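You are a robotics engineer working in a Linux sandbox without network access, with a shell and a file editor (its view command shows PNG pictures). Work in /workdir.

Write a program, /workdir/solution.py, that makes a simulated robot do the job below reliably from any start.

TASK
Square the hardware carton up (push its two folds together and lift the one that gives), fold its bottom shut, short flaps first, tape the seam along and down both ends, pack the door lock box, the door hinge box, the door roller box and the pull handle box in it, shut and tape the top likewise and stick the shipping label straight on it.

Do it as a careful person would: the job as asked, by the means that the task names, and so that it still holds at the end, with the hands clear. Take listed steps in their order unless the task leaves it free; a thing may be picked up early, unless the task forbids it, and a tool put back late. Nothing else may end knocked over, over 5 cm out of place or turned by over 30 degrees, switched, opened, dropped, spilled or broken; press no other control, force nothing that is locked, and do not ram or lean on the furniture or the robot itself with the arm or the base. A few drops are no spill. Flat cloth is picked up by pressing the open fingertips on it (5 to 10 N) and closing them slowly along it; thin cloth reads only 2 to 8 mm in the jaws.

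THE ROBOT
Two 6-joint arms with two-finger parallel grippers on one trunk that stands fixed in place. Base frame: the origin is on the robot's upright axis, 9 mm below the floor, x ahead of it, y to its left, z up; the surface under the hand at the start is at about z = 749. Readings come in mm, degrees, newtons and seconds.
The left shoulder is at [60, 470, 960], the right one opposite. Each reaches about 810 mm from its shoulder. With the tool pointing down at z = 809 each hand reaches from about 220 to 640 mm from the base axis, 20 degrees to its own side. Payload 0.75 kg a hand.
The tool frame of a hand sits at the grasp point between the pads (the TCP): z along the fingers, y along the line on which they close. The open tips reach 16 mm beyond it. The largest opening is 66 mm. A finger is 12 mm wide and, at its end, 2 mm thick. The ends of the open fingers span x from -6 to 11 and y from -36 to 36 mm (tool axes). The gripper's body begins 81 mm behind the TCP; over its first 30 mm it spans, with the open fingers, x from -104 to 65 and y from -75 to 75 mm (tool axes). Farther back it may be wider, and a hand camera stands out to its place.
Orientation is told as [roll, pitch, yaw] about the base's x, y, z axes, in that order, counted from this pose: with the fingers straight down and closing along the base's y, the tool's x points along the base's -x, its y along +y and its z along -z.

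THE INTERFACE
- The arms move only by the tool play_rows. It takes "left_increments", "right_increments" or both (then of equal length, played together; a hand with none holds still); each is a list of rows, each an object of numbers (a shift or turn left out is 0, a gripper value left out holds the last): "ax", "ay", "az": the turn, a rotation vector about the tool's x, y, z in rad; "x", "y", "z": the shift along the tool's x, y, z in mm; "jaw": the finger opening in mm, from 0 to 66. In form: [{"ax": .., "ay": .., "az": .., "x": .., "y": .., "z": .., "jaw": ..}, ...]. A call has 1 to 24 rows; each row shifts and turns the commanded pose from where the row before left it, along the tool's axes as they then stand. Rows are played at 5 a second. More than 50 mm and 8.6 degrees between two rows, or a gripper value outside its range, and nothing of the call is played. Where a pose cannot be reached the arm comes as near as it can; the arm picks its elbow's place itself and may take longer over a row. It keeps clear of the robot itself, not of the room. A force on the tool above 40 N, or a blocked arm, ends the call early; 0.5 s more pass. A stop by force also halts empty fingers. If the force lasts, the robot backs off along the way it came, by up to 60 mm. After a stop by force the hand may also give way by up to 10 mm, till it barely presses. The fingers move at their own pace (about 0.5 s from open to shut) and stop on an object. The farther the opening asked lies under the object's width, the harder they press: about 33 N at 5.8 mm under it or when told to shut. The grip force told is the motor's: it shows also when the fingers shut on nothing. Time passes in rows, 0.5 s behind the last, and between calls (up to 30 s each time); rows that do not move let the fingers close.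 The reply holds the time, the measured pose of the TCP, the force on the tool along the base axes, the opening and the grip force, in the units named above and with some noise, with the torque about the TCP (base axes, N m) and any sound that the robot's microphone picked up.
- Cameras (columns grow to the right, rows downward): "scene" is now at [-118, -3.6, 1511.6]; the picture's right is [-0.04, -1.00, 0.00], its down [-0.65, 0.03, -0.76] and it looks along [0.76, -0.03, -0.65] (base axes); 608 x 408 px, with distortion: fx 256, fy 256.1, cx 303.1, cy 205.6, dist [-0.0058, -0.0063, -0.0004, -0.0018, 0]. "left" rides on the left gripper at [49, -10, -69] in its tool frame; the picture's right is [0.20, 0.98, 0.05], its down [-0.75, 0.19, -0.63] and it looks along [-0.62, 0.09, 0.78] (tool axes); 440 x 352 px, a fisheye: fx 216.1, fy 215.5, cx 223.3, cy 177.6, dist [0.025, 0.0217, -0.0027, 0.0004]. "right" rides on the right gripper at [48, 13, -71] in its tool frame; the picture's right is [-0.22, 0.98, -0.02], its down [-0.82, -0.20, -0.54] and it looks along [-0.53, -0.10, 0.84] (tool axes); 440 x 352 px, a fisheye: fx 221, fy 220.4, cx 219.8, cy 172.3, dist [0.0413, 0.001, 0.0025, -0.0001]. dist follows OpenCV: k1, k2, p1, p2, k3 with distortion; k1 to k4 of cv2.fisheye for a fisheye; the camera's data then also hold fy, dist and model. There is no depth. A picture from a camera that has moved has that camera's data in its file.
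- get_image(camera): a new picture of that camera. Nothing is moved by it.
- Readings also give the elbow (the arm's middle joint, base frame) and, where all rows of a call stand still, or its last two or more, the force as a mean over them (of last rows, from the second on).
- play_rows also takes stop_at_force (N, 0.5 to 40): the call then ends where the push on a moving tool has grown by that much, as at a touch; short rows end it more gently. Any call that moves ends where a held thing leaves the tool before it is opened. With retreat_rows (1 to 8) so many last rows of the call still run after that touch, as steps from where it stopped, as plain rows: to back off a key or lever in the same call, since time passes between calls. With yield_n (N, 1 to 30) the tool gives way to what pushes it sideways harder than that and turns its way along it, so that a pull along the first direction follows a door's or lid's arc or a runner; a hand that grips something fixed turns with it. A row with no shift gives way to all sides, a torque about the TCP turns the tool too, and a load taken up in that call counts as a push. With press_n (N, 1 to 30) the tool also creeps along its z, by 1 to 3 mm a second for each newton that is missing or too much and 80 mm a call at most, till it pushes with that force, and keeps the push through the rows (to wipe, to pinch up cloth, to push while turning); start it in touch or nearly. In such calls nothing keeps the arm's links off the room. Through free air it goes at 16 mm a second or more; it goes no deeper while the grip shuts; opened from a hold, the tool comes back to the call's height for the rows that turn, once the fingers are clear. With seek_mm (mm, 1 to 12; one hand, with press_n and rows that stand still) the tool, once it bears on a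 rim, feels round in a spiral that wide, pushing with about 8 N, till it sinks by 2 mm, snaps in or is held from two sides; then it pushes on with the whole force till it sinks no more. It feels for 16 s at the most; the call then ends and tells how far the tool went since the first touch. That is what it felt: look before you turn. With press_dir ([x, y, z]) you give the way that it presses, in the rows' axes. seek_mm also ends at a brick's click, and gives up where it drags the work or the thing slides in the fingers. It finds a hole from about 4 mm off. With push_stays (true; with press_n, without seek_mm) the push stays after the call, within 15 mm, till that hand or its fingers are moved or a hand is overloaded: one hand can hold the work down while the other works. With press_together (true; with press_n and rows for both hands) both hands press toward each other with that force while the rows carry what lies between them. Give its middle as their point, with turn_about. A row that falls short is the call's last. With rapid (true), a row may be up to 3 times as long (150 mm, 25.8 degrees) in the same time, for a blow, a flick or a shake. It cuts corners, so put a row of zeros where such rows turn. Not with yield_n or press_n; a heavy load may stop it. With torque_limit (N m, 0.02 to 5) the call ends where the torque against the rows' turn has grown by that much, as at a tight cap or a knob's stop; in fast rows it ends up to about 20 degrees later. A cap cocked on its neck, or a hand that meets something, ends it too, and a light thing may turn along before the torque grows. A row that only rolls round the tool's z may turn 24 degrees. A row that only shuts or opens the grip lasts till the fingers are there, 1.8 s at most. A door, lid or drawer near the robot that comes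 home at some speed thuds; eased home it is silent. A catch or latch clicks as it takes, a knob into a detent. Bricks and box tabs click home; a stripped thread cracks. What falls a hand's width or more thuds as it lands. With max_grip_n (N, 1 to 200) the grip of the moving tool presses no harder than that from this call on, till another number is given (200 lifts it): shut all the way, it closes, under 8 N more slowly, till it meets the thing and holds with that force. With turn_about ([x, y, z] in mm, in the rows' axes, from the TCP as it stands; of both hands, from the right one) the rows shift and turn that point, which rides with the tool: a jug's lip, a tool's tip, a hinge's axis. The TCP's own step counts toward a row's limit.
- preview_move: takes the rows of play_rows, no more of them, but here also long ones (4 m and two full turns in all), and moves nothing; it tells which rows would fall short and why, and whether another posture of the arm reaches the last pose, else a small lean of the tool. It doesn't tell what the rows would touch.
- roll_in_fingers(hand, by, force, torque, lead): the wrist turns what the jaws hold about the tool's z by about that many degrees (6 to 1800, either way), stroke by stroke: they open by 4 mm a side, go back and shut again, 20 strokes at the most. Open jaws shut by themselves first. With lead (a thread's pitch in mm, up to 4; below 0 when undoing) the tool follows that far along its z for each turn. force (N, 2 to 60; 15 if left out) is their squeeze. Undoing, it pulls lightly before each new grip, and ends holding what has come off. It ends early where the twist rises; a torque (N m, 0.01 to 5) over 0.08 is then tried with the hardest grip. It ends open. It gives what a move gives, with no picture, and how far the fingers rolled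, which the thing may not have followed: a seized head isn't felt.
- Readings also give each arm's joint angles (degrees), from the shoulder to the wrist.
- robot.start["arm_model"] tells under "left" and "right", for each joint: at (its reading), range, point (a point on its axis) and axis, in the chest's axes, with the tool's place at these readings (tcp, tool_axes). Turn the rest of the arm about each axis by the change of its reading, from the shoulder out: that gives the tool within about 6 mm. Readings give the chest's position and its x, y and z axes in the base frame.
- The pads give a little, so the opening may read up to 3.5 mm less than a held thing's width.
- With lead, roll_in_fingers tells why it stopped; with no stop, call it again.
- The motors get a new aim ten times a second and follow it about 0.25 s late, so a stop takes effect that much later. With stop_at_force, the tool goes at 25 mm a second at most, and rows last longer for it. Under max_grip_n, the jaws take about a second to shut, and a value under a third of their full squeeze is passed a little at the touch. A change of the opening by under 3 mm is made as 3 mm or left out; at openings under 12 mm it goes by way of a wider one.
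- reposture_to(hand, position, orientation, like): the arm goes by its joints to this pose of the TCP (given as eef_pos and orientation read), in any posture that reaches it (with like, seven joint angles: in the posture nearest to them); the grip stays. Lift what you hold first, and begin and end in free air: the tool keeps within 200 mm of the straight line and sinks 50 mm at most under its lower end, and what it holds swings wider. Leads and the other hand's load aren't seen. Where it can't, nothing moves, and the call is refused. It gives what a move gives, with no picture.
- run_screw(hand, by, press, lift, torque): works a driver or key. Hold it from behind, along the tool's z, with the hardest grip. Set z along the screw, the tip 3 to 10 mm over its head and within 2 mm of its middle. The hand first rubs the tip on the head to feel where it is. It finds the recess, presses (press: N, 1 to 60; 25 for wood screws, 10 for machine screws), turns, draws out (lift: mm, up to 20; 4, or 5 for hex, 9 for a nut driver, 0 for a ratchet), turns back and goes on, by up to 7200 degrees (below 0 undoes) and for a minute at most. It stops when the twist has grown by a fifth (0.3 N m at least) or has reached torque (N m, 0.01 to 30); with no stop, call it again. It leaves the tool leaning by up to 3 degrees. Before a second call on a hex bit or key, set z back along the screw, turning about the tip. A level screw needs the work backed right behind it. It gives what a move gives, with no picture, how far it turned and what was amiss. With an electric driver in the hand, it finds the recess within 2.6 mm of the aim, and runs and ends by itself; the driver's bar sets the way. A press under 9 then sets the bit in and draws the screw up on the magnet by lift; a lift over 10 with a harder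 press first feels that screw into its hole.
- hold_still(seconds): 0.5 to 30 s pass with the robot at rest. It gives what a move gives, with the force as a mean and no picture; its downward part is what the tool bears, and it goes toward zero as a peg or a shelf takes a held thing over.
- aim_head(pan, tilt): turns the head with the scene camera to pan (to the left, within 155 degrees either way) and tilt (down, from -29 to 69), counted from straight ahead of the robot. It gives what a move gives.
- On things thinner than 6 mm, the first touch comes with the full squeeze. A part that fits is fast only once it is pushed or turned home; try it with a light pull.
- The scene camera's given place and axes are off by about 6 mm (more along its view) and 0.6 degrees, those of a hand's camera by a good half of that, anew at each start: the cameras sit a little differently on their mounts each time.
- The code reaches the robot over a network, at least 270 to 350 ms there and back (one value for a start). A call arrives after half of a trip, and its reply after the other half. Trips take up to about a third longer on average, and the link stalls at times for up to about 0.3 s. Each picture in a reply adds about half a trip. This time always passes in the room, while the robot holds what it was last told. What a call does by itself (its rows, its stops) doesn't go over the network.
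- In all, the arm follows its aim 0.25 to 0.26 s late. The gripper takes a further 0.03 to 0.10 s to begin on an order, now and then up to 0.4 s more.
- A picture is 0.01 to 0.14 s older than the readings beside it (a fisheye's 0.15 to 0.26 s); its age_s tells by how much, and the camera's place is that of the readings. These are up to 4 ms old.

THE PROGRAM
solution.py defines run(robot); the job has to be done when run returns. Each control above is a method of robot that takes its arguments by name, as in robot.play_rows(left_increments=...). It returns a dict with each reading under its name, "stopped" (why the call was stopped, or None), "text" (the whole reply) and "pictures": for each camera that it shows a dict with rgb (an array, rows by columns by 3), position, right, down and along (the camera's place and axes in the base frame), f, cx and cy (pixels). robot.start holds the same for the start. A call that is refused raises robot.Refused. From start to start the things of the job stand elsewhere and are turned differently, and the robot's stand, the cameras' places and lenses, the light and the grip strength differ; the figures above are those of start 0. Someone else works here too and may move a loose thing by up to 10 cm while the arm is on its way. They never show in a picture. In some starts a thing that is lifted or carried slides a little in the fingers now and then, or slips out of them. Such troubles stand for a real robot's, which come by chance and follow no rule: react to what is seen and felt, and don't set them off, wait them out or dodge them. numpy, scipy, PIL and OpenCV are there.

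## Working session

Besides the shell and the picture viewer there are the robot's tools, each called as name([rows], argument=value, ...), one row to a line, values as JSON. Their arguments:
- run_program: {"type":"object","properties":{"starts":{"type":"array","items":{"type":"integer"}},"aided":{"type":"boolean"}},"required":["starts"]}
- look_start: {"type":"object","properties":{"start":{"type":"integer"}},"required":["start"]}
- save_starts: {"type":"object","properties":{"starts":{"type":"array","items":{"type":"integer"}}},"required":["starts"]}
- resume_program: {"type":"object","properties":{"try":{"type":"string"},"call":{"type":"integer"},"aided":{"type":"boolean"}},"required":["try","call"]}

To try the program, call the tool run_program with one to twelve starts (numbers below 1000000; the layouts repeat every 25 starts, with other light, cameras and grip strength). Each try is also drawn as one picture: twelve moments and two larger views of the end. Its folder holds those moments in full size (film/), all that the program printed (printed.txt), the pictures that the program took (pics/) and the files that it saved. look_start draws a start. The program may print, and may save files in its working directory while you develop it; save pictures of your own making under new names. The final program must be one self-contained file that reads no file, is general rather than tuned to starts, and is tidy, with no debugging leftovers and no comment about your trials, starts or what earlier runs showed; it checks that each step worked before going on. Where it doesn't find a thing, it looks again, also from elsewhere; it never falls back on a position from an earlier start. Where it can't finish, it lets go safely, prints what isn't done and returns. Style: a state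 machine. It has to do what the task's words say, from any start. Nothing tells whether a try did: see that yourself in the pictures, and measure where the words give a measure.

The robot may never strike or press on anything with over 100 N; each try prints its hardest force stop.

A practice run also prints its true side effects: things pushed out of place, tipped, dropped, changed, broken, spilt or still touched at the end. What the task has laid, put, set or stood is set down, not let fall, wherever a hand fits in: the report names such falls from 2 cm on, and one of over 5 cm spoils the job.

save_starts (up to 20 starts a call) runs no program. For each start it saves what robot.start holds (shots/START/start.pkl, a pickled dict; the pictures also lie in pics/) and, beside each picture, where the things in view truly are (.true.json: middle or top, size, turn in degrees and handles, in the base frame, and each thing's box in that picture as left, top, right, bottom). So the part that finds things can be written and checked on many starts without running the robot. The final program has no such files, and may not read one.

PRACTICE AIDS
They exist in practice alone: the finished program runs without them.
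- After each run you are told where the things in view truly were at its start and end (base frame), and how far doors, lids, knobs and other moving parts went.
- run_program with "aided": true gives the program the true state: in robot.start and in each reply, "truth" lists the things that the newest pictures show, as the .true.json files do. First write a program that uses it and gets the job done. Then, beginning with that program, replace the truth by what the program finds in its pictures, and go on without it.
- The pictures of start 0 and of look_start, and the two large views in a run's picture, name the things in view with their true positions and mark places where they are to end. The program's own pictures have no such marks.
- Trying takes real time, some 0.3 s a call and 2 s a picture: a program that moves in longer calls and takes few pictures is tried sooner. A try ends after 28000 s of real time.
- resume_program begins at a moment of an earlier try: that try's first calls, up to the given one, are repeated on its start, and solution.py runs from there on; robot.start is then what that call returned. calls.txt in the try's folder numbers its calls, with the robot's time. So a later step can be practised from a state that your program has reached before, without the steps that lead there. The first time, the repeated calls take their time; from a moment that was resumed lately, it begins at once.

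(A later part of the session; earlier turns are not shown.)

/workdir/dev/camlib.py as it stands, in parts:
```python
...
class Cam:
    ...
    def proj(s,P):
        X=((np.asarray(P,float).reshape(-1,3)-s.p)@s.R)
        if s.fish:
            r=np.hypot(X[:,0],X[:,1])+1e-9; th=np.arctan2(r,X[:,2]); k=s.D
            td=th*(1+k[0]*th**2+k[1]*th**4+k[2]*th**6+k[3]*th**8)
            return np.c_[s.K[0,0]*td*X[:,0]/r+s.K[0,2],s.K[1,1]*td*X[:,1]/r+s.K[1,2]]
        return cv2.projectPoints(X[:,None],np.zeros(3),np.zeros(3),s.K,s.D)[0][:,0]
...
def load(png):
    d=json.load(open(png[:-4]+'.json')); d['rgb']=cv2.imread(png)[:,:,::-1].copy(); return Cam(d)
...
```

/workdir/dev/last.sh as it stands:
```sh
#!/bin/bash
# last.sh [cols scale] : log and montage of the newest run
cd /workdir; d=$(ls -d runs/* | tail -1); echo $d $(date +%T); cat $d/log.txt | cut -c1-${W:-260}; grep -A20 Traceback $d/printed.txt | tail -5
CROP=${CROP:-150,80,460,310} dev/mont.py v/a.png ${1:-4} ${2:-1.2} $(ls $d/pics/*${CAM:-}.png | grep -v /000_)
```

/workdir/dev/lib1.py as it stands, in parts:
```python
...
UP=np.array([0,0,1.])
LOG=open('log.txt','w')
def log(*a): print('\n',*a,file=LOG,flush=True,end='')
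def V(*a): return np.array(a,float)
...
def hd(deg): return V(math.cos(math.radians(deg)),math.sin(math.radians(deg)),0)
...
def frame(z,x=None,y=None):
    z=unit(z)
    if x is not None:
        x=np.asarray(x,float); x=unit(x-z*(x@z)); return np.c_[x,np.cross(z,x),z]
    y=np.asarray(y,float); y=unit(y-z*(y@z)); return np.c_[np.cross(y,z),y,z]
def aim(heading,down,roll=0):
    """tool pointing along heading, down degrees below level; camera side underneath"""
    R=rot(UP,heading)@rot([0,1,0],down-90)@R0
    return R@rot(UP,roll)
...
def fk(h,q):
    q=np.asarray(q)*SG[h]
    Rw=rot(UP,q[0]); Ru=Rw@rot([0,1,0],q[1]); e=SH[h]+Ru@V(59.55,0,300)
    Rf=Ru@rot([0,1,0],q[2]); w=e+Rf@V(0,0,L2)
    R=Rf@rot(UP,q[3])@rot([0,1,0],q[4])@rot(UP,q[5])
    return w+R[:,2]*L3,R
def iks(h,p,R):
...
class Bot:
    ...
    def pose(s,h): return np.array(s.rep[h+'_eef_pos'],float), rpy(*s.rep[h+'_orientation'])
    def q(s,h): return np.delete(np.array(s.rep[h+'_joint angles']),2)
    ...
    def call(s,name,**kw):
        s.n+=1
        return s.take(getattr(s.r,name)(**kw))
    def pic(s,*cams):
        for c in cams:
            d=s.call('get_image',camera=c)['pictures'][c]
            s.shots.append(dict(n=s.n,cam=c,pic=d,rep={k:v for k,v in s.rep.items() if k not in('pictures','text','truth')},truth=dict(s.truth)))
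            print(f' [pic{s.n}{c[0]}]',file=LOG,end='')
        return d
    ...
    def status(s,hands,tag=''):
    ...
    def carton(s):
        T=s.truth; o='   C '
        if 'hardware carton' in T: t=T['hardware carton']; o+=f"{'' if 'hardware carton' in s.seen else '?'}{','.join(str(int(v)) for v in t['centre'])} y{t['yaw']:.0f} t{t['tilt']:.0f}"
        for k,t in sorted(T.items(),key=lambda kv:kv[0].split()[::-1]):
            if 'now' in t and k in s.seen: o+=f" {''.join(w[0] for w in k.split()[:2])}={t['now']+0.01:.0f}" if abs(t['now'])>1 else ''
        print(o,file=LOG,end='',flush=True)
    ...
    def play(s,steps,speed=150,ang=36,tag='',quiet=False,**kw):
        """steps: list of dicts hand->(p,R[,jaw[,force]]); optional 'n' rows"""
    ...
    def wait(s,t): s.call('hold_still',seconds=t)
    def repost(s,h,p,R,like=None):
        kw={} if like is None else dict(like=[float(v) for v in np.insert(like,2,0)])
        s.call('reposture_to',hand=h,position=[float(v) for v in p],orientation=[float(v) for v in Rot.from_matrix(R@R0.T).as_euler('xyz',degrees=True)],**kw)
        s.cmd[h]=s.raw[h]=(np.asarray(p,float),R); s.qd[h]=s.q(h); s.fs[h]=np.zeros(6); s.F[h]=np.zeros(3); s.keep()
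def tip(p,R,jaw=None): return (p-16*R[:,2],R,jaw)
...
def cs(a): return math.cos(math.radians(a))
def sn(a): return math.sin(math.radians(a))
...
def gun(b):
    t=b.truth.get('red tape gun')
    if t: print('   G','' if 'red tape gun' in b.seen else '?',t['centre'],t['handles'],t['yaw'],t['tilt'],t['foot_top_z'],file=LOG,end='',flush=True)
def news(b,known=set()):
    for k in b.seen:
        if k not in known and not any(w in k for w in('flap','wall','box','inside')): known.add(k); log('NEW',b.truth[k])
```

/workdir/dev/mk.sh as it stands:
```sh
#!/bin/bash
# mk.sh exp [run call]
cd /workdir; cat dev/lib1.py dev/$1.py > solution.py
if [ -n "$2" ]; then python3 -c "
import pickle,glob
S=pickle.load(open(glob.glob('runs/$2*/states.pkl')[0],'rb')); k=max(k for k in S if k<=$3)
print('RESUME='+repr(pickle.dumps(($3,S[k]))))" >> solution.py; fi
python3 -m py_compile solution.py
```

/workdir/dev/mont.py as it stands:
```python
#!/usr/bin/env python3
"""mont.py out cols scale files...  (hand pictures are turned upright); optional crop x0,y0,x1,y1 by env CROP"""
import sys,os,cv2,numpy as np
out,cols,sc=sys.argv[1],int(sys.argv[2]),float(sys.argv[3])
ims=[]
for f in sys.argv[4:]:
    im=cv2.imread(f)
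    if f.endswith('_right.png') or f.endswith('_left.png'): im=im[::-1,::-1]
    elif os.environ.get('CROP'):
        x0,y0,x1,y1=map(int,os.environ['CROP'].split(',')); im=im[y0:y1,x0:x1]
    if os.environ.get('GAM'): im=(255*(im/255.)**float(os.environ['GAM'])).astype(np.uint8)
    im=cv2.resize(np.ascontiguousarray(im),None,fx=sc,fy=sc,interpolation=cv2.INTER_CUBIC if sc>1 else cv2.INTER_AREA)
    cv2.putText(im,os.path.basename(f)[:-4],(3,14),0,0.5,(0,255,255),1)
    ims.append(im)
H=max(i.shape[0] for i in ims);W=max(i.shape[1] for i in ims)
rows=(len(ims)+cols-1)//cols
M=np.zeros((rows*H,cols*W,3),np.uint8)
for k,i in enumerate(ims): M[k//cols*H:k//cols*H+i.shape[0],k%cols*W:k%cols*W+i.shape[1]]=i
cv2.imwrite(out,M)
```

run_program(starts=[5], aided=true)

```text
start 5: the program ran to its end; ended at 18 s after 12 calls; force stops 0; side effects: none; picture: runs/016_start5/film.png
truly, at the start (base frame, mm): door lock box middle [633.0, 101.0, 768.0], turned -165.0 degrees; hardware carton inside top [397.0, 149.0, 828.0], turned -115.0 degrees; door hinge box middle [649.0, 233.0, 765.0], turned -65.0 degrees; door roller box middle [395.0, 355.0, 769.0], turned 97.0 degrees; pull handle box middle [326.0, 415.0, 764.0], turned 83.0 degrees; shipping label middle [549.0, -227.0, 825.0], turned -107.0 degrees; hardware carton back wall middle [373.0, -6.0, 761.0], turned to 178.0 degrees (shut 90.0, open 0.0); hardware carton back top flap middle [454.0, -43.0, 761.0], turned to 0.0 degrees (shut 90.0, open 0.0); hardware carton back bottom flap middle [293.0, 32.0, 761.0], turned to 0.0 degrees (shut 90.0, open 0.0); hardware carton left bottom flap middle [373.0, 193.0, 758.0], turned to 0.0 degrees (shut 90.0, open 0.0); hardware carton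 front bottom flap middle [357.0, 168.0, 752.0], turned to 0.0 degrees (shut 90.0, open 0.0); hardware carton left wall middle [450.0, 157.0, 758.0], turned to 2.0 degrees (shut 90.0, open 0.0); hardware carton front top flap middle [517.0, 92.0, 752.0], turned to 0.0 degrees (shut 90.0, open 0.0); hardware carton left top flap middle [527.0, 121.0, 758.0], turned to 0.0 degrees (shut 90.0, open 0.0); label feeder middle [574.0, -235.0, 787.0], turned -107.0 degrees; red tape gun middle [476.0, -419.0, 779.0], turned -27.0 degrees
truly, at the end (base frame, mm): door lock box middle [633.0, 101.0, 768.0], turned -165.0 degrees; hardware carton inside top [397.0, 149.0, 828.0], turned -115.0 degrees; door hinge box middle [649.0, 233.0, 765.0], turned -65.0 degrees; door roller box middle [395.0, 355.0, 769.0], turned 97.0 degrees; pull handle box middle [326.0, 415.0, 764.0], turned 83.0 degrees; shipping label middle [549.0, -227.0, 825.0], turned -107.0 degrees; red tape gun middle [476.0, -419.0, 779.0], turned -27.0 degrees; hardware carton left bottom flap middle [373.0, 193.0, 758.0], turned to 0.0 degrees (shut 90.0, open 0.0); hardware carton front bottom flap middle [357.0, 168.0, 752.0], turned to 0.0 degrees (shut 90.0, open 0.0); label feeder middle [574.0, -235.0, 787.0], turned -107.0 degrees; hardware carton left wall middle [450.0, 157.0, 758.0], turned to 2.0 degrees (shut 90.0, open 0.0); hardware carton left top flap middle [527.0, 121.0, 758.0], turned to 0.0 degrees (shut 90.0, open 0.0); hardware carton back bottom flap middle [293.0, 32.0, 761.0], turned to 0.0 degrees (shut 90.0, open 0.0); hardware carton front top flap middle [517.0, 92.0, 752.0], turned to 0.0 degrees (shut 90.0, open 0.0); hardware carton back wall middle [373.0, -6.0, 761.0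], turned to 178.0 degrees (shut 90.0, open 0.0); hardware carton back top flap middle [454.0, -43.0, 761.0], turned to 0.0 degrees (shut 90.0, open 0.0)
truly, parts that move: hardware carton back wall turns from 90 (shut) to 0 (open) degrees: 178 at the start, 178 to 178 on the way, 178 at the end; hardware carton back top flap turns from 90 (shut) to 0 (open) degrees: 0 at the start, 0 to 0 on the way, 0 at the end; hardware carton back bottom flap turns from 90 (shut) to 0 (open) degrees: 0 at the start, 0 to 0 on the way, 0 at the end; hardware carton left bottom flap turns from 90 (shut) to 0 (open) degrees: 0 at the start, 0 to 0 on the way, 0 at the end; hardware carton front bottom flap turns from 90 (shut) to 0 (open) degrees: 0 at the start, 0 to 0 on the way, 0 at the end; hardware carton left wall turns from 90 (shut) to 0 (open) degrees: 2 at the start, 2 to 2 on the way, 2 at the end; hardware carton front top flap turns from 90 (shut) to 0 (open) degrees: 0 at the start, 0 to 0 on the way, 0 at the end; hardware carton left top flap turns from 90 (shut) to 0 (open) degrees: 0 at the start, 0 to 0 on the way, 0 at the end
```

```bash
cd /workdir && dev/last.sh 4 1; cat > dev/orth.py <<'E'
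import sys,pickle,glob,math; sys.path.insert(0,'dev')
from camlib import *
S=pickle.load(open(sorted(glob.glob('runs/*'))[-1]+'/shots.pkl','rb'))
ims=[]
for s in S[:3]:
  row=[]
  for dz in (27,-27):
    t=s['truth']['red tape gun']; c=Cam(s['pic']); a=math.radians(t['yaw'])
    xs=np.arange(-190,190,.5); ys=np.arange(90,-90,-.5); XX,YY=np.meshgrid(xs,ys)
    P=np.c_[XX.ravel()*math.cos(a)-YY.ravel()*math.sin(a),XX.ravel()*math.sin(a)+YY.ravel()*math.cos(a),np.full(XX.size,dz)]+t['centre']
    uv=c.proj(P).reshape(XX.shape+(2,)).astype(np.float32)
    im=cv2.remap(np.ascontiguousarray(c.rgb[:,:,::-1]),uv,None,cv2.INTER_CUBIC); im=(255*(im/255.)**.7).astype(np.uint8)
    for x in range(-180,190,20):
        for y in range(-80,90,20): cv2.circle(im,(2*(x+190),2*(90-y)),2 if x%100==0 or y==0 else 1,(0,255,255),-1)
    row.append(im)
  ims.append(np.hstack(row))
cv2.imwrite('v/b.png',np.vstack(ims))
E
python3 dev/orth.py
```

```text
runs/016_start5 22:25:52

 NEW {'name': 'shipping label', 'centre': [549.0, -227.0, 825.0], 'size': [76.0, 114.0, 0.0], 'yaw': -107.0, 'tilt': 0, 'foot_top_z': [824.0, 826.0]}
 NEW {'name': 'label feeder', 'centre': [574.0, -235.0, 787.0], 'size': [120.0, 118.0, 75.0], 'yaw': -107.0, 'tilt': 0, 'foot_top_z': [750.0, 825.0]}
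 NEW {'name': 'red tape gun', 'centre': [476.0, -419.0, 779.0], 'size': [307.0, 125.0, 58.0], 'yaw': -27.0, 'tilt': 0, 'foot_top_z': [750.0, 808.0], 'handles': [[385.0, -392.0, 779.0]]} [pic4s]
 #5  |r 476,-422,910 e0,-2,1 F-12,0,-1 P-1,0,-1 g66.0 [pic6r]
 #7  |r 476,-419,888 e0,0,-1 F11,4,-3 P0,0,0 g66.0 [pic8r]
 #9  |r 385,-392,869 e0,0,0 F9,2,-2 P0,0,0 g66.0 [pic10r]
 #11  |r 384,-392,829 e-1,0,0 F1,-1,3 P0,0,-1 g66.0 [pic12r]
```

View /workdir/v/b.png

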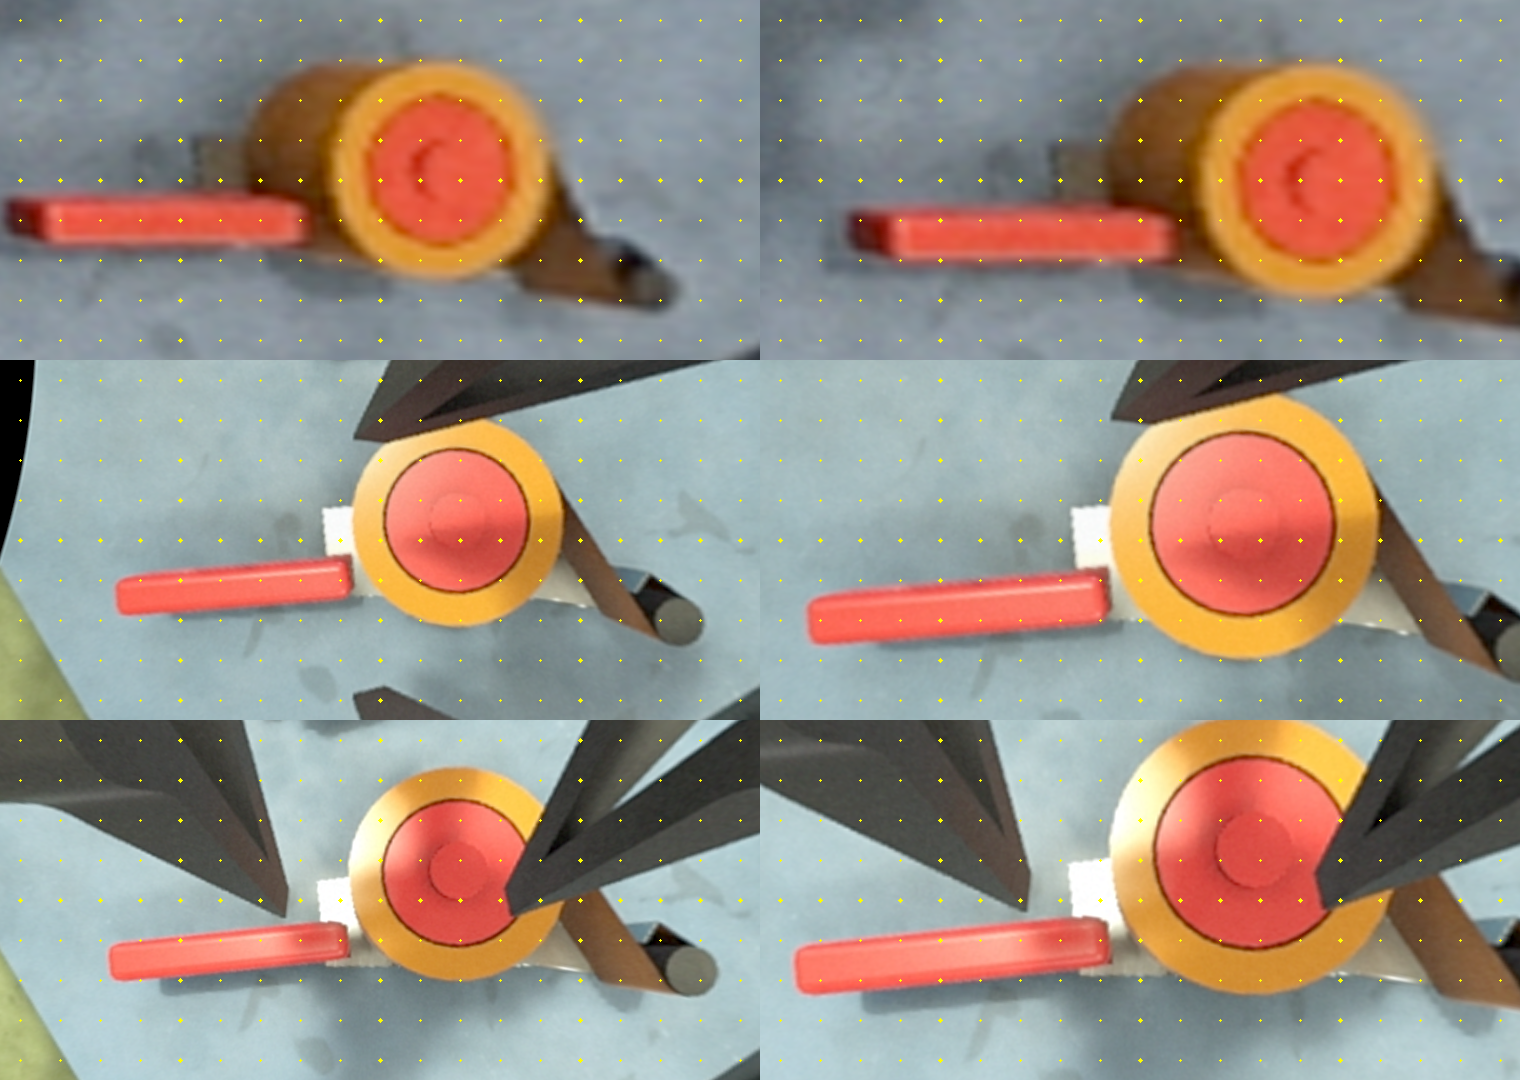

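```bash
cd /workdir && cat >> dev/lib1.py <<'E'
def jgo(b,h,p,R,F=None,q4=1,**kw):
    q0=b.qd[h]; q1=[q for q in iks(h,p,R) if q[4]*q4>0][0]; log('   q',q0,q1)
    n=int(abs(q1-q0).max()/8)+1
    return b.play([{h:fk(h,q0+(q1-q0)*(i+1)/n)+(None,F)} for i in range(n)],**kw)
E
cat > dev/e5.py <<'E'
H='right'
def gp(c,h,beta):
    t=hd(h+90); gx=-UP*cs(beta)-t*sn(beta); gz=-hd(h); gy=np.cross(gz,gx)
    return c-gx*190+gy*33,frame(-gz,x=-gx)
def main(b):
    b.call('aim_head',pan=-15,tilt=50)
    b.repost('left',V(400,200,900),aim(-40,70)); b.repost('right',V(350,-350,950),aim(0,90))
    t=b.truth['red tape gun']; g=V(*t['centre']); gy=t['yaw']; hp=V(*t['handles'][0])+hd(gy)*44
    RL=aim(-40,70)
    b.play([{H:(hp+UP*50,aim(gy,90)),'left':tip(V(440,140,775),RL)},{H:(hp-UP*4,aim(gy,90)),'left':tip(V(440,140,758),RL)+(-UP*12,),'speed':50}]); b.pic(H)
    b.play([{H:(None,None,0),'n':4}]); gun(b); b.pic(H); news(b)
    for z in (10,30,100,200): b.play([{H:(hp+UP*z,None,None,UP*3)}],speed=50); gun(b)
    b.wait(2); b.status([H]); gun(b); log(b.rep['right_ft_torque']); b.pic(H,'scene')
    c=V(455,-45,773); t=hd(155)
    jgo(b,H,*gp(c+UP*100,65,20),F=UP*3); gun(b); b.pic(H,'scene')
    for z in (20,10,5,0,-5,-10): b.play([{H:gp(c+UP*z,65,20)+(None,UP*3)}],speed=60); gun(b)
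    b.pic(H,'scene','left'); news(b)
E
dev/mk.sh e5
```

```text
(no output)
```

run_program(starts=[5], aided=true)

```text
start 5: the program ran to its end; ended at 40 s after 27 calls; force stops 0; side effects: hp carton left is still touched; hp gun is still touched; picture: runs/017_start5/film.png
truly, at the start (base frame, mm): door lock box middle [633.0, 101.0, 768.0], turned -165.0 degrees; hardware carton inside top [397.0, 149.0, 828.0], turned -115.0 degrees; door hinge box middle [649.0, 233.0, 765.0], turned -65.0 degrees; door roller box middle [395.0, 355.0, 769.0], turned 97.0 degrees; pull handle box middle [326.0, 415.0, 764.0], turned 83.0 degrees; shipping label middle [549.0, -227.0, 825.0], turned -107.0 degrees; hardware carton back wall middle [373.0, -6.0, 761.0], turned to 178.0 degrees (shut 90.0, open 0.0); hardware carton back top flap middle [454.0, -43.0, 761.0], turned to 0.0 degrees (shut 90.0, open 0.0); hardware carton back bottom flap middle [293.0, 32.0, 761.0], turned to 0.0 degrees (shut 90.0, open 0.0); hardware carton left bottom flap middle [373.0, 193.0, 758.0], turned to 0.0 degrees (shut 90.0, open 0.0); hardware carton front bottom flap middle [357.0, 168.0, 752.0], turned to 0.0 degrees (shut 90.0, open 0.0); hardware carton left wall middle [450.0, 157.0, 758.0], turned to 2.0 degrees (shut 90.0, open 0.0); hardware carton front top flap middle [517.0, 92.0, 752.0], turned to 0.0 degrees (shut 90.0, open 0.0); hardware carton left top flap middle [527.0, 121.0, 758.0], turned to 0.0 degrees (shut 90.0, open 0.0); label feeder middle [574.0, -235.0, 787.0], turned -107.0 degrees; red tape gun middle [476.0, -419.0, 779.0], turned -27.0 degrees
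truly, at the end (base frame, mm): hardware carton middle [441.0, 125.0, 752.0], turned -115.0 degrees; door lock box middle [634.0, 101.0, 768.0], turned -165.0 degrees; hardware carton inside top [401.0, 144.0, 828.0], turned -115.0 degrees; door hinge box middle [649.0, 233.0, 765.0], turned -65.0 degrees; door roller box middle [395.0, 355.0, 769.0], turned 97.0 degrees; pull handle box middle [326.0, 415.0, 764.0], turned 83.0 degrees; shipping label middle [549.0, -227.0, 825.0], turned -107.0 degrees; hardware carton left wall middle [454.0, 153.0, 758.0], turned to 2.0 degrees (shut 90.0, open 0.0); hardware carton left bottom flap middle [377.0, 189.0, 758.0], turned to 0.0 degrees (shut 90.0, open 0.0); red tape gun middle [484.0, -31.0, 918.0], turned 43.0 degrees; hardware carton front bottom flap middle [360.0, 163.0, 752.0], turned to 0.0 degrees (shut 90.0, open 0.0); hardware carton left top flap middle [531.0, 117.0, 758.0], turned to 0.0 degrees (shut 90.0, open 0.0); hardware carton front top flap middle [522.0, 88.0, 752.0], turned to 0.0 degrees (shut 90.0, open 0.0); hardware carton back wall middle [378.0, -10.0, 761.0], turned to 178.0 degrees (shut 90.0, open 0.0); hardware carton back bottom flap middle [297.0, 27.0, 761.0], turned to 0.0 degrees (shut 90.0, open 0.0); hardware carton back top flap middle [458.0, -48.0, 761.0], turned to 0.0 degrees (shut 90.0, open 0.0)
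truly, parts that move: hardware carton back wall turns from 90 (shut) to 0 (open) degrees: 178 at the start, 178 to 178 on the way, 178 at the end; hardware carton back top flap turns from 90 (shut) to 0 (open) degrees: 0 at the start, 0 to 0 on the way, 0 at the end; hardware carton back bottom flap turns from 90 (shut) to 0 (open) degrees: 0 at the start, 0 to 0 on the way, 0 at the end; hardware carton left bottom flap turns from 90 (shut) to 0 (open) degrees: 0 at the start, 0 to 0 on the way, 0 at the end; hardware carton front bottom flap turns from 90 (shut) to 0 (open) degrees: 0 at the start, 0 to 0 on the way, 0 at the end; hardware carton left wall turns from 90 (shut) to 0 (open) degrees: 2 at the start, 2 to 2 on the way, 2 at the end; hardware carton front top flap turns from 90 (shut) to 0 (open) degrees: 0 at the start, 0 to 0 on the way, 0 at the end; hardware carton left top flap turns from 90 (shut) to 0 (open) degrees: 0 at the start, 0 to 0 on the way, 0 at the end
```

```bash
cd /workdir && CROP=100,30,540,382 dev/last.sh 4 1
```

```text
runs/017_start5 22:28:33

 #4  |l 436,144,786 e0,0,13 F-11,12,34 P9,-8,-31 g65.8 |r 423,-413,775 e-1,-1,0 F1,0,3 P0,0,0 g66.0 [pic5r]
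 #6  |r 423,-413,774 e-1,-1,-1 F0,0,5 P0,0,1 g22.4   G  [474.0, -423.0, 779.0] [[384.0, -391.0, 779.0]] -30.0 0 [750.0, 808.0] [pic7r]
 NEW {'name': 'shipping label', 'centre': [549.0, -227.0, 825.0], 'size': [76.0, 114.0, 0.0], 'yaw': -107.0, 'tilt': 0, 'foot_top_z': [824.0, 826.0]}
 NEW {'name': 'red tape gun', 'centre': [474.0, -423.0, 779.0], 'size': [307.0, 125.0, 58.0], 'yaw': -30.0, 'tilt': 0, 'foot_top_z': [750.0, 808.0], 'handles': [[384.0, -391.0, 779.0]]}
 NEW {'name': 'label feeder', 'centre': [574.0, -235.0, 787.0], 'size': [120.0, 118.0, 75.0], 'yaw': -107.0, 'tilt': 0, 'foot_top_z': [750.0, 825.0]}
 #8  |r 421,-413,786 e-3,-1,-3 F2,0,-9 P0,0,9 g21.8   G  [472.0, -426.0, 788.0] [[384.0, -390.0, 793.0]] -33.0 3 [749.0, 827.0]
 #9  |r 423,-413,806 e-2,-1,-3 F0,1,-10 P0,0,8 g21.8   G  [474.0, -427.0, 802.0] [[387.0, -390.0, 816.0]] -34.0 9 [749.0, 856.0]
 #10  |r 423,-413,875 e-2,-1,-4 F1,1,-10 P0,0,9 g21.8   G  [472.0, -424.0, 851.0] [[395.0, -395.0, 898.0]] -32.0 31 [746.0, 955.0]
 #11  |r 423,-412,976 e-1,0,-4 F1,0,-10 P1,0,7 g21.6   G  [470.0, -419.0, 941.0] [[401.0, -398.0, 1003.0]] -31.0 42 [815.0, 1067.0]
 #12  |r 423,-412,976 e-1,0,-4 F1,0,-10 P1,0,7 g21.6   G  [470.0, -419.0, 941.0] [[401.0, -398.0, 1003.0]] -31.0 42 [815.0, 1067.0]
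 [-0.01, 0.19, 0.1] [pic13r] [pic14s]
    q [  9.1   3.7 101.1   0.   75.2  36.1] [ 42.7  14.9 110.  144.4  40.6   8.5]
 #16  |r 423,-30,1060 e-2,0,-2 F0,0,0 P10,12,4 g21.6   G  [479.0, -27.0, 1026.0] [[421.0, -62.0, 1093.0]] 45.0 127 [877.0, 1176.0] [pic17r] [pic18s]
 #19  |r 424,-31,981 e-1,0,-1 F1,0,2 P4,5,4 g21.6   G  [483.0, -29.0, 947.0] [[424.0, -63.0, 1014.0]] 44.0 127 [797.0, 1096.0]
 #20  |r 424,-31,972 e-1,0,-1 F2,1,1 P4,5,4 g21.6   G  [483.0, -29.0, 937.0] [[424.0, -63.0, 1004.0]] 44.0 127 [788.0, 1087.0]
 #21  |r 424,-31,966 e-1,0,-2 F3,0,1 P5,6,3 g21.6   G  [483.0, -30.0, 932.0] [[424.0, -64.0, 999.0]] 44.0 127 [782.0, 1081.0]
 #22  |r 423,-31,962 e-1,0,-1 F2,1,0 P4,5,3 g21.6   G  [483.0, -29.0, 927.0] [[424.0, -64.0, 994.0]] 44.0 127 [777.0, 1077.0]
 #23  |r 423,-31,956 e-1,0,-1 F1,0,1 P4,5,3 g21.6   G  [483.0, -30.0, 922.0] [[424.0, -64.0, 989.0]] 44.0 127 [772.0, 1072.0]
 #24  |r 424,-32,952 e-1,-1,-1 F2,2,1 P2,2,2 g21.6   G  [484.0, -30.0, 918.0] [[425.0, -64.0, 984.0]] 43.0 127 [768.0, 1067.0] [pic25r] [pic26s] [pic27l]
 NEW {'name': 'hardware carton', 'centre': [441.0, 125.0, 752.0], 'size': [210.0, 101.0, 4.0], 'yaw': -115.0, 'tilt': 0, 'foot_top_z': [750.0, 753.0]}
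```

View /workdir/v/a.png

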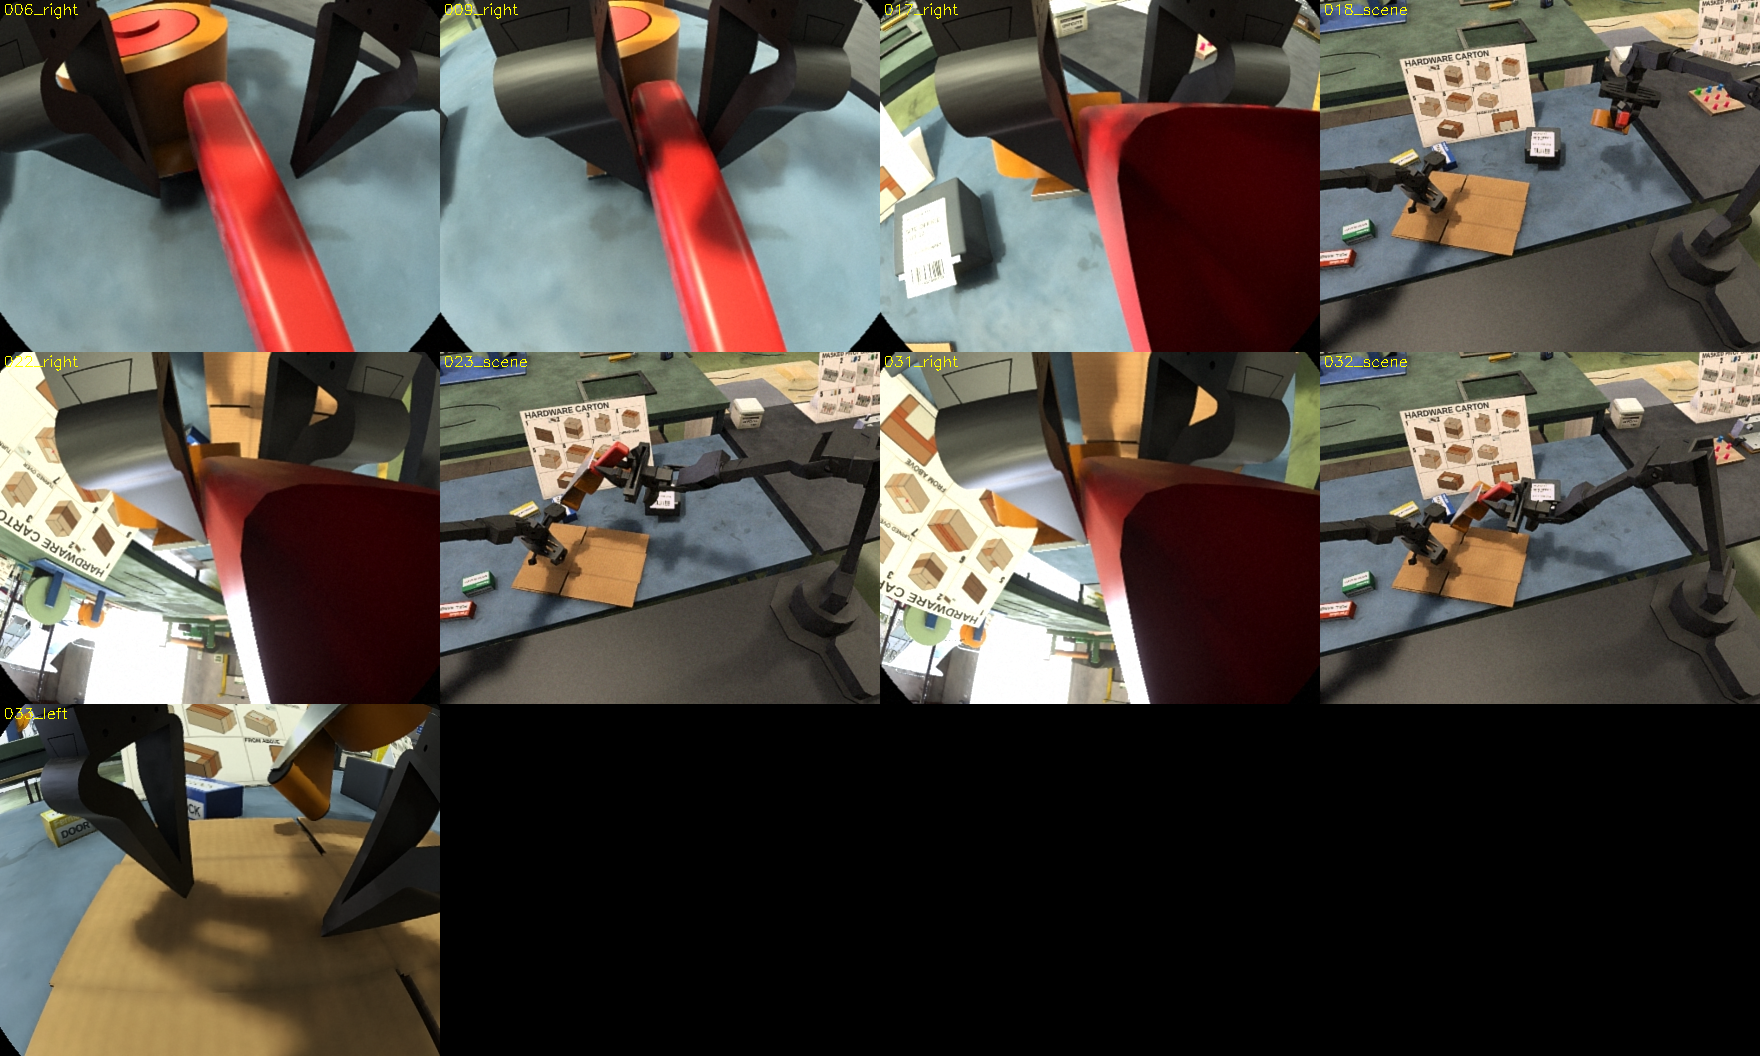

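```bash
cd /workdir && cat >> dev/lib1.py <<'E'
ROLLER=V(141,-50,0)
def gunpose(b,H='right'):
    t=b.truth['red tape gun']; c=V(*t['centre']); v=V(*t['handles'][0])-c; y=b.pose(H)[1][:,1]
    R=Rot.align_vectors([v,y],[V(-93.3,-17.3,0),V(0,1,0)],weights=[np.inf,1])[0].as_matrix()
    return c+R@ROLLER,R
def gunhold(b,H='right'):
    c,G=gunpose(b); p,R=b.pose(H); return G.T@(p-c),G.T@R
def gframe(h,beta):
    t=hd(h+90); gx=-UP*cs(beta)-t*sn(beta); gz=-hd(h); return np.c_[gx,np.cross(gz,gx),gz]
E
cat > dev/e5.py <<'E'
H='right'
def main(b):
    news(b); o,Q=gunhold(b); log(o,Q)
    def gp(c,beta,F=0,h=65):
        G=gframe(h,beta); return {H:(c+G@o,G@Q,None,UP*(4-F))}
    def st():
        c,G=gunpose(b); print('  R',c,'tilt',b.truth['red tape gun']['tilt'],'b %.0f'%np.degrees(np.arcsin(-G[:,0]@t)),b.rep['right_ft_torque'],file=LOG,end=''); news(b)
    c=V(455,-45,775); t=hd(155)
    b.play([{'left':tip(V(440,140,769),aim(-40,70))+(-UP*12,)}])
    jgo(b,H,*gp(c+UP*60,20)[H][:2],F=UP*4); st()
    for z in (20,10,5,0,-4,-8): b.play([gp(c+UP*z,20)],speed=60); st()
    b.pic('scene','left')
    for s in (10,20,30,50,70,100,130): b.play([gp(c-UP*8+t*s,20)],speed=30); st()
    b.pic('scene','left'); b.carton()
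    for be in (0,-20,-35): b.play([gp(c-UP*8+t*130,be)],speed=60); st()
    b.pic('scene','left')
E
dev/mk.sh e5 017 18
```

```text
(no output)
```

resume_program(try="017_start5", call=18, aided=true)

```text
start 5: the program ran to its end; ended at 62 s after 24 calls; force stops 0; side effects: hp carton left is still touched; hp gun is still touched; picture: runs/018_start5/film.png
truly, at the start (base frame, mm): door lock box middle [633.0, 101.0, 768.0], turned -165.0 degrees; hardware carton inside top [397.0, 149.0, 828.0], turned -115.0 degrees; door hinge box middle [649.0, 233.0, 765.0], turned -65.0 degrees; door roller box middle [395.0, 355.0, 769.0], turned 97.0 degrees; pull handle box middle [326.0, 415.0, 764.0], turned 83.0 degrees; shipping label middle [549.0, -227.0, 825.0], turned -107.0 degrees; hardware carton back wall middle [373.0, -6.0, 761.0], turned to 178.0 degrees (shut 90.0, open 0.0); hardware carton back top flap middle [454.0, -43.0, 761.0], turned to 0.0 degrees (shut 90.0, open 0.0); hardware carton back bottom flap middle [293.0, 32.0, 761.0], turned to 0.0 degrees (shut 90.0, open 0.0); hardware carton left bottom flap middle [373.0, 193.0, 758.0], turned to 0.0 degrees (shut 90.0, open 0.0); hardware carton front bottom flap middle [357.0, 168.0, 752.0], turned to 0.0 degrees (shut 90.0, open 0.0); hardware carton left wall middle [450.0, 157.0, 758.0], turned to 2.0 degrees (shut 90.0, open 0.0); hardware carton front top flap middle [517.0, 92.0, 752.0], turned to 0.0 degrees (shut 90.0, open 0.0); hardware carton left top flap middle [527.0, 121.0, 758.0], turned to 0.0 degrees (shut 90.0, open 0.0); label feeder middle [574.0, -235.0, 787.0], turned -107.0 degrees; red tape gun middle [476.0, -419.0, 779.0],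 turned -27.0 degrees
truly, at the end (base frame, mm): hardware carton middle [439.0, 128.0, 752.0], turned -115.0 degrees; door lock box middle [633.0, 101.0, 768.0], turned -165.0 degrees; hardware carton inside top [398.0, 147.0, 828.0], turned -115.0 degrees; door hinge box middle [649.0, 233.0, 765.0], turned -65.0 degrees; door roller box middle [395.0, 355.0, 769.0], turned 97.0 degrees; pull handle box middle [326.0, 415.0, 764.0], turned 83.0 degrees; shipping label middle [549.0, -227.0, 825.0], turned -107.0 degrees; hardware carton left wall middle [452.0, 155.0, 758.0], turned to 2.0 degrees (shut 90.0, open 0.0); hardware carton left bottom flap middle [375.0, 191.0, 758.0], turned to 0.0 degrees (shut 90.0, open 0.0); red tape gun middle [511.0, -62.0, 884.0], turned 168.0 degrees; hardware carton front bottom flap middle [358.0, 165.0, 752.0], turned to 0.0 degrees (shut 90.0, open 0.0); hardware carton left top flap middle [529.0, 119.0, 758.0], turned to 0.0 degrees (shut 90.0, open 0.0); hardware carton front top flap middle [519.0, 90.0, 752.0], turned to 0.0 degrees (shut 90.0, open 0.0); hardware carton back wall middle [376.0, -8.0, 761.0], turned to 178.0 degrees (shut 90.0, open 0.0); hardware carton back bottom flap middle [295.0, 29.0, 761.0], turned to 0.0 degrees (shut 90.0, open 0.0); hardware carton back top flap middle [456.0, -46.0, 761.0], turned to 0.5 degrees (shut 90.0, open 0.0)
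truly, parts that move: hardware carton back wall turns from 90 (shut) to 0 (open) degrees: 178 at the start, 178 to 178 on the way, 178 at the end; hardware carton back top flap turns from 90 (shut) to 0 (open) degrees: 0 at the start, 0 to 0.5 on the way, 0.5 at the end; hardware carton back bottom flap turns from 90 (shut) to 0 (open) degrees: 0 at the start, 0 to 0 on the way, 0 at the end; hardware carton left bottom flap turns from 90 (shut) to 0 (open) degrees: 0 at the start, 0 to 0 on the way, 0 at the end; hardware carton front bottom flap turns from 90 (shut) to 0 (open) degrees: 0 at the start, 0 to 0 on the way, 0 at the end; hardware carton left wall turns from 90 (shut) to 0 (open) degrees: 2 at the start, 2 to 2 on the way, 2 at the end; hardware carton front top flap turns from 90 (shut) to 0 (open) degrees: 0 at the start, 0 to 0 on the way, 0 at the end; hardware carton left top flap turns from 90 (shut) to 0 (open) degrees: 0 at the start, 0 to 0 on the way, 0 at the end
```

```bash
cd /workdir && CROP=140,90,360,266 dev/last.sh 4 1 | grep -v "NEW {'name': '\(ship\|label\|red\)"; cat > dev/mont.py <<'E'
#!/usr/bin/env python3
"""mont.py out cols scale files...  (hand pictures are turned upright); optional crop x0,y0,x1,y1 by env CROP; scene pictures are fitted to the width"""
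import sys,os,cv2,numpy as np
out,cols,sc=sys.argv[1],int(sys.argv[2]),float(sys.argv[3])
ims=[]
for f in sys.argv[4:]:
    im=cv2.imread(f); s=sc
    if f.endswith('_right.png') or f.endswith('_left.png'): im=im[::-1,::-1]
    elif os.environ.get('CROP'):
        x0,y0,x1,y1=map(int,os.environ['CROP'].split(',')); im=im[y0:y1,x0:x1]; s=sc*440/im.shape[1]
    if os.environ.get('GAM'): im=(255*(im/255.)**float(os.environ['GAM'])).astype(np.uint8)
    im=cv2.resize(np.ascontiguousarray(im),None,fx=s,fy=s,interpolation=cv2.INTER_CUBIC if s>1 else cv2.INTER_AREA)
    cv2.putText(im,os.path.basename(f)[:-4],(3,14),0,0.5,(0,255,255),1)
    ims.append(im)
H=max(i.shape[0] for i in ims);W=max(i.shape[1] for i in ims)
rows=(len(ims)+cols-1)//cols
M=np.zeros((rows*H,cols*W,3),np.uint8)
for k,i in enumerate(ims): M[k//cols*H:k//cols*H+i.shape[0],k%cols*W:k%cols*W+i.shape[1]]=i
cv2.imwrite(out,M)
E
CROP=140,90,360,266 dev/last.sh 3 1.1 >/dev/null
```

```text
runs/018_start5 22:31:41

 [-194.6   11.5   -8.2] [[-0.8 -0.   0.6]
 [-0.   1.   0. ]
 [-0.6  0.  -0.8]]
 #19  |l 437,142,786 e1,-1,2 F4,-4,6 P2,-2,-15 g66.0
    q [ 42.7  14.9 110.  144.4  40.6   8.5] [ 54.1  13.3  97.3 -17.7  13.7 172.8]
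 #20  |r 408,-12,1018 e0,2,-4 F3,0,-10 P-6,-7,8 g21.6  R [423.5 -59.5 820. ] tilt 84 b 16 [-0.04, 0.22, -0.02]
 #21 right lim[5] |r 405,-10,984 e-3,4,2 F-1,1,0 P-4,-6,6 g21.6  R [420.9 -56.4 786.1] tilt 84 b 15 [0.01, 0.21, -0.06]
 #22 right lim[5] |r 405,-10,984 e-3,4,12 F-1,1,0 P5,6,1 g21.6 <<right hand out of reach, approached as far as the arm can: row 1 (row 1: joint 6 at its end (1 is at the shoulder); short by 12.0 mm and 1.0 degrees)>>  R [420.5 -54.5 785. ] tilt 84 b 15 [0.05, 
 #23 right lim[5] |r 405,-10,979 e-3,4,12 F1,1,1 P6,6,1 g21.6  R [420.8 -57.7 781.1] tilt 84 b 15 [-0.14, 0.23, -0.04]
 #24 right lim[5] |r 406,-11,975 e-2,3,13 F-2,1,1 P6,7,0 g21.6  R [421.4 -55.7 777. ] tilt 84 b 15 [-0.1, 0.25, -0.08]
 #25 right lim[5] |r 407,-10,975 e-1,4,17 F0,2,4 P6,7,-2 g21.6  R [423.8 -54.9 776.9] tilt 85 b 15 [-0.16, 0.11, -0.04]
 #26 right lim[5] |r 408,-10,975 e0,4,21 F-1,2,5 P6,8,-5 g21.6  R [424.9 -52.3 776.7] tilt 85 b 15 [-0.16, 0.25, -0.12] [pic27s] [pic28l]
 #29 right lim[5] |r 408,-10,975 e9,0,21 F-2,1,5 P-3,-2,-2 g21.6 <<right hand out of reach, approached as far as the arm can: row 1 (row 1: joint 6 at its end (1 is at the shoulder); short by 6.0 mm and 1.0 degrees)>>  R [424.9 -52.2 776.7] tilt 85 b 15 [-0.15
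 NEW {'name': 'hardware carton', 'centre': [439.0, 128.0, 752.0], 'size': [210.0, 101.0, 4.0], 'yaw': -115.0, 'tilt': 0, 'foot_top_z': [750.0, 753.0]}
 #30 right lim[5] |r 406,-10,975 e16,-4,21 F2,3,0 P-9,-8,0 g21.6  R [423.8 -52.6 776.8] tilt 85 b 15 [0.15, -0.23, 0.03]
 #31 right lim[5] |r 406,-10,975 e25,-8,21 F1,3,0 P-16,-14,1 g21.6 <<right hand out of reach, approached as far as the arm can: row 1 (row 1: joint 6 at its end (1 is at the shoulder); short by 7.0 mm and 1.0 degrees)>>  R [423.7 -52.7 776.8] tilt 85 b 15 [0.1
 #32 right lim[5] |r 396,-4,975 e33,-12,21 F4,5,-1 P-25,-25,3 g21.6 <<right hand out of reach, approached as far as the arm can: row 4 (row 4: joint 6 at its end (1 is at the shoulder); short by 7.0 mm and 1.0 degrees)>>  R [413.2 -48.7 776.9] tilt 85 b 15 [-0
 #33 right lim[5] |r 384,1,975 e40,-15,21 F5,7,0 P-32,-34,6 g21.6 <<right hand out of reach, approached as far as the arm can: row 4 (row 4: joint 6 at its end (1 is at the shoulder); short by 7.0 mm and 1.0 degrees)>>  R [396.9 -43.7 777.4] tilt 84 b 14 [0.1,
 #34 right lim[5] |r 374,4,975 e57,-24,21 F3,4,-2 P-44,-45,5 g21.6 <<right hand out of reach, approached as far as the arm can: row 3 (row 3: joint 6 at its end (1 is at the shoulder); short by 8.0 mm and 1.0 degrees)>>  R [386.5 -40.4 777.6] tilt 84 b 14 [0.1
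 #35 right lim[5] |r 366,10,975 e75,-31,21 F4,8,0 P-55,-58,3 g21.6 <<right hand out of reach, approached as far as the arm can: row 3 (row 3: joint 6 at its end (1 is at the shoulder); short by 8.0 mm and 1.0 degrees)>>  R [378.  -36.5 777.7] tilt 83 b 14 [-0.
 #38 right lim[5] |r 427,-17,983 e76,-30,22 F-9,-7,-5 P113,162,-142 g21.6  R [374.4 -27.1 796.8] tilt 84 b -6 [0.11, -0.09, -0.06]
 #39  |r 487,-40,955 e76,-25,9 F-10,-8,-3 P55,74,16 g21.6  R [379.2 -29.1 801.7] tilt 83 b -25 [-0.11, -0.31, 0.1]
 #40  |r 526,-55,926 e75,-21,6 F-14,-8,-2 P50,59,31 g21.6  R [383.2 -30.4 810.2] tilt 84 b -40 [-0.18, -0.4, 0.02] [pic41s] [pic42l]
```

View /workdir/v/a.png

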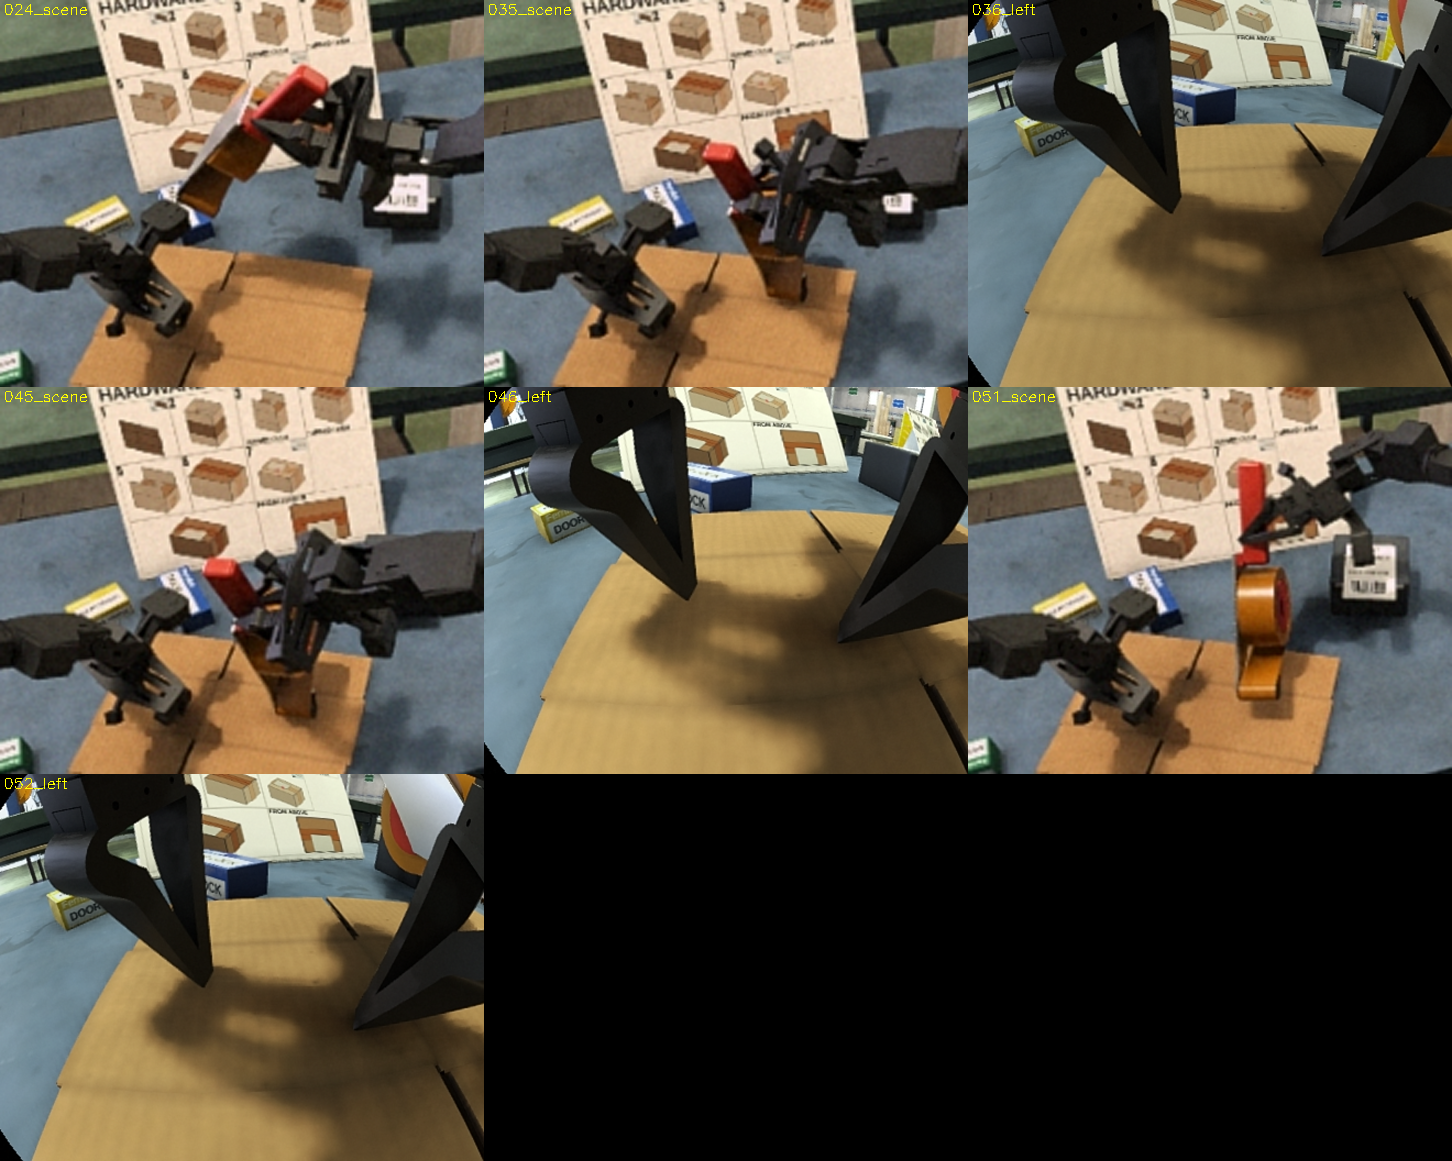

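```bash
cd /workdir && cat > dev/e5.py <<'E'
H='right'
def main(b):
    news(b); hold=list(gunhold(b)); hh=105
    def gp(c,beta,F=0):
        G=gframe(hh,beta); return {H:(c+G@hold[0],G@hold[1],None,UP*(4-F))}
    def st():
        c,G=gunpose(b); print('  R',c,'tilt',b.truth['red tape gun']['tilt'],'b %.0f'%np.degrees(np.arcsin(-G[:,0]@t)),b.rep['right_ft_torque'],file=LOG,end=''); news(b)
    c=V(470,-35,775); t=hd(hh+90)
    b.play([{'left':tip(V(440,140,800),aim(-40,70))},{'left':tip(V(420,110,800),aim(-85,60))},{'left':tip(V(420,110,769),aim(-85,60))+(-UP*12,)}],speed=60)
    jgo(b,H,*gp(c+UP*60,20)[H][:2],F=UP*4); st(); hold[:]=gunhold(b)
    for z in (20,5): b.play([gp(c+UP*z,20)],speed=60); st()
    for F in (4,8,14): b.play([{**gp(c,20,F),'n':3}],speed=60); st()
    b.pic('scene','left')
    for s in (10,20,30,50,70,100): b.play([gp(c+t*s,20,12)],speed=30); st()
    b.pic('scene','left'); b.carton()
    for be in (0,-20,-35): b.play([gp(c+t*100,be,12)],speed=60); st()
    b.pic('scene','left')
E
dev/mk.sh e5 017 18; sed -i 's/def news(b,known=set())/def news(b,known={"shipping label","label feeder","red tape gun","hardware carton"})/' dev/lib1.py solution.py
```

```text
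(no output)
```

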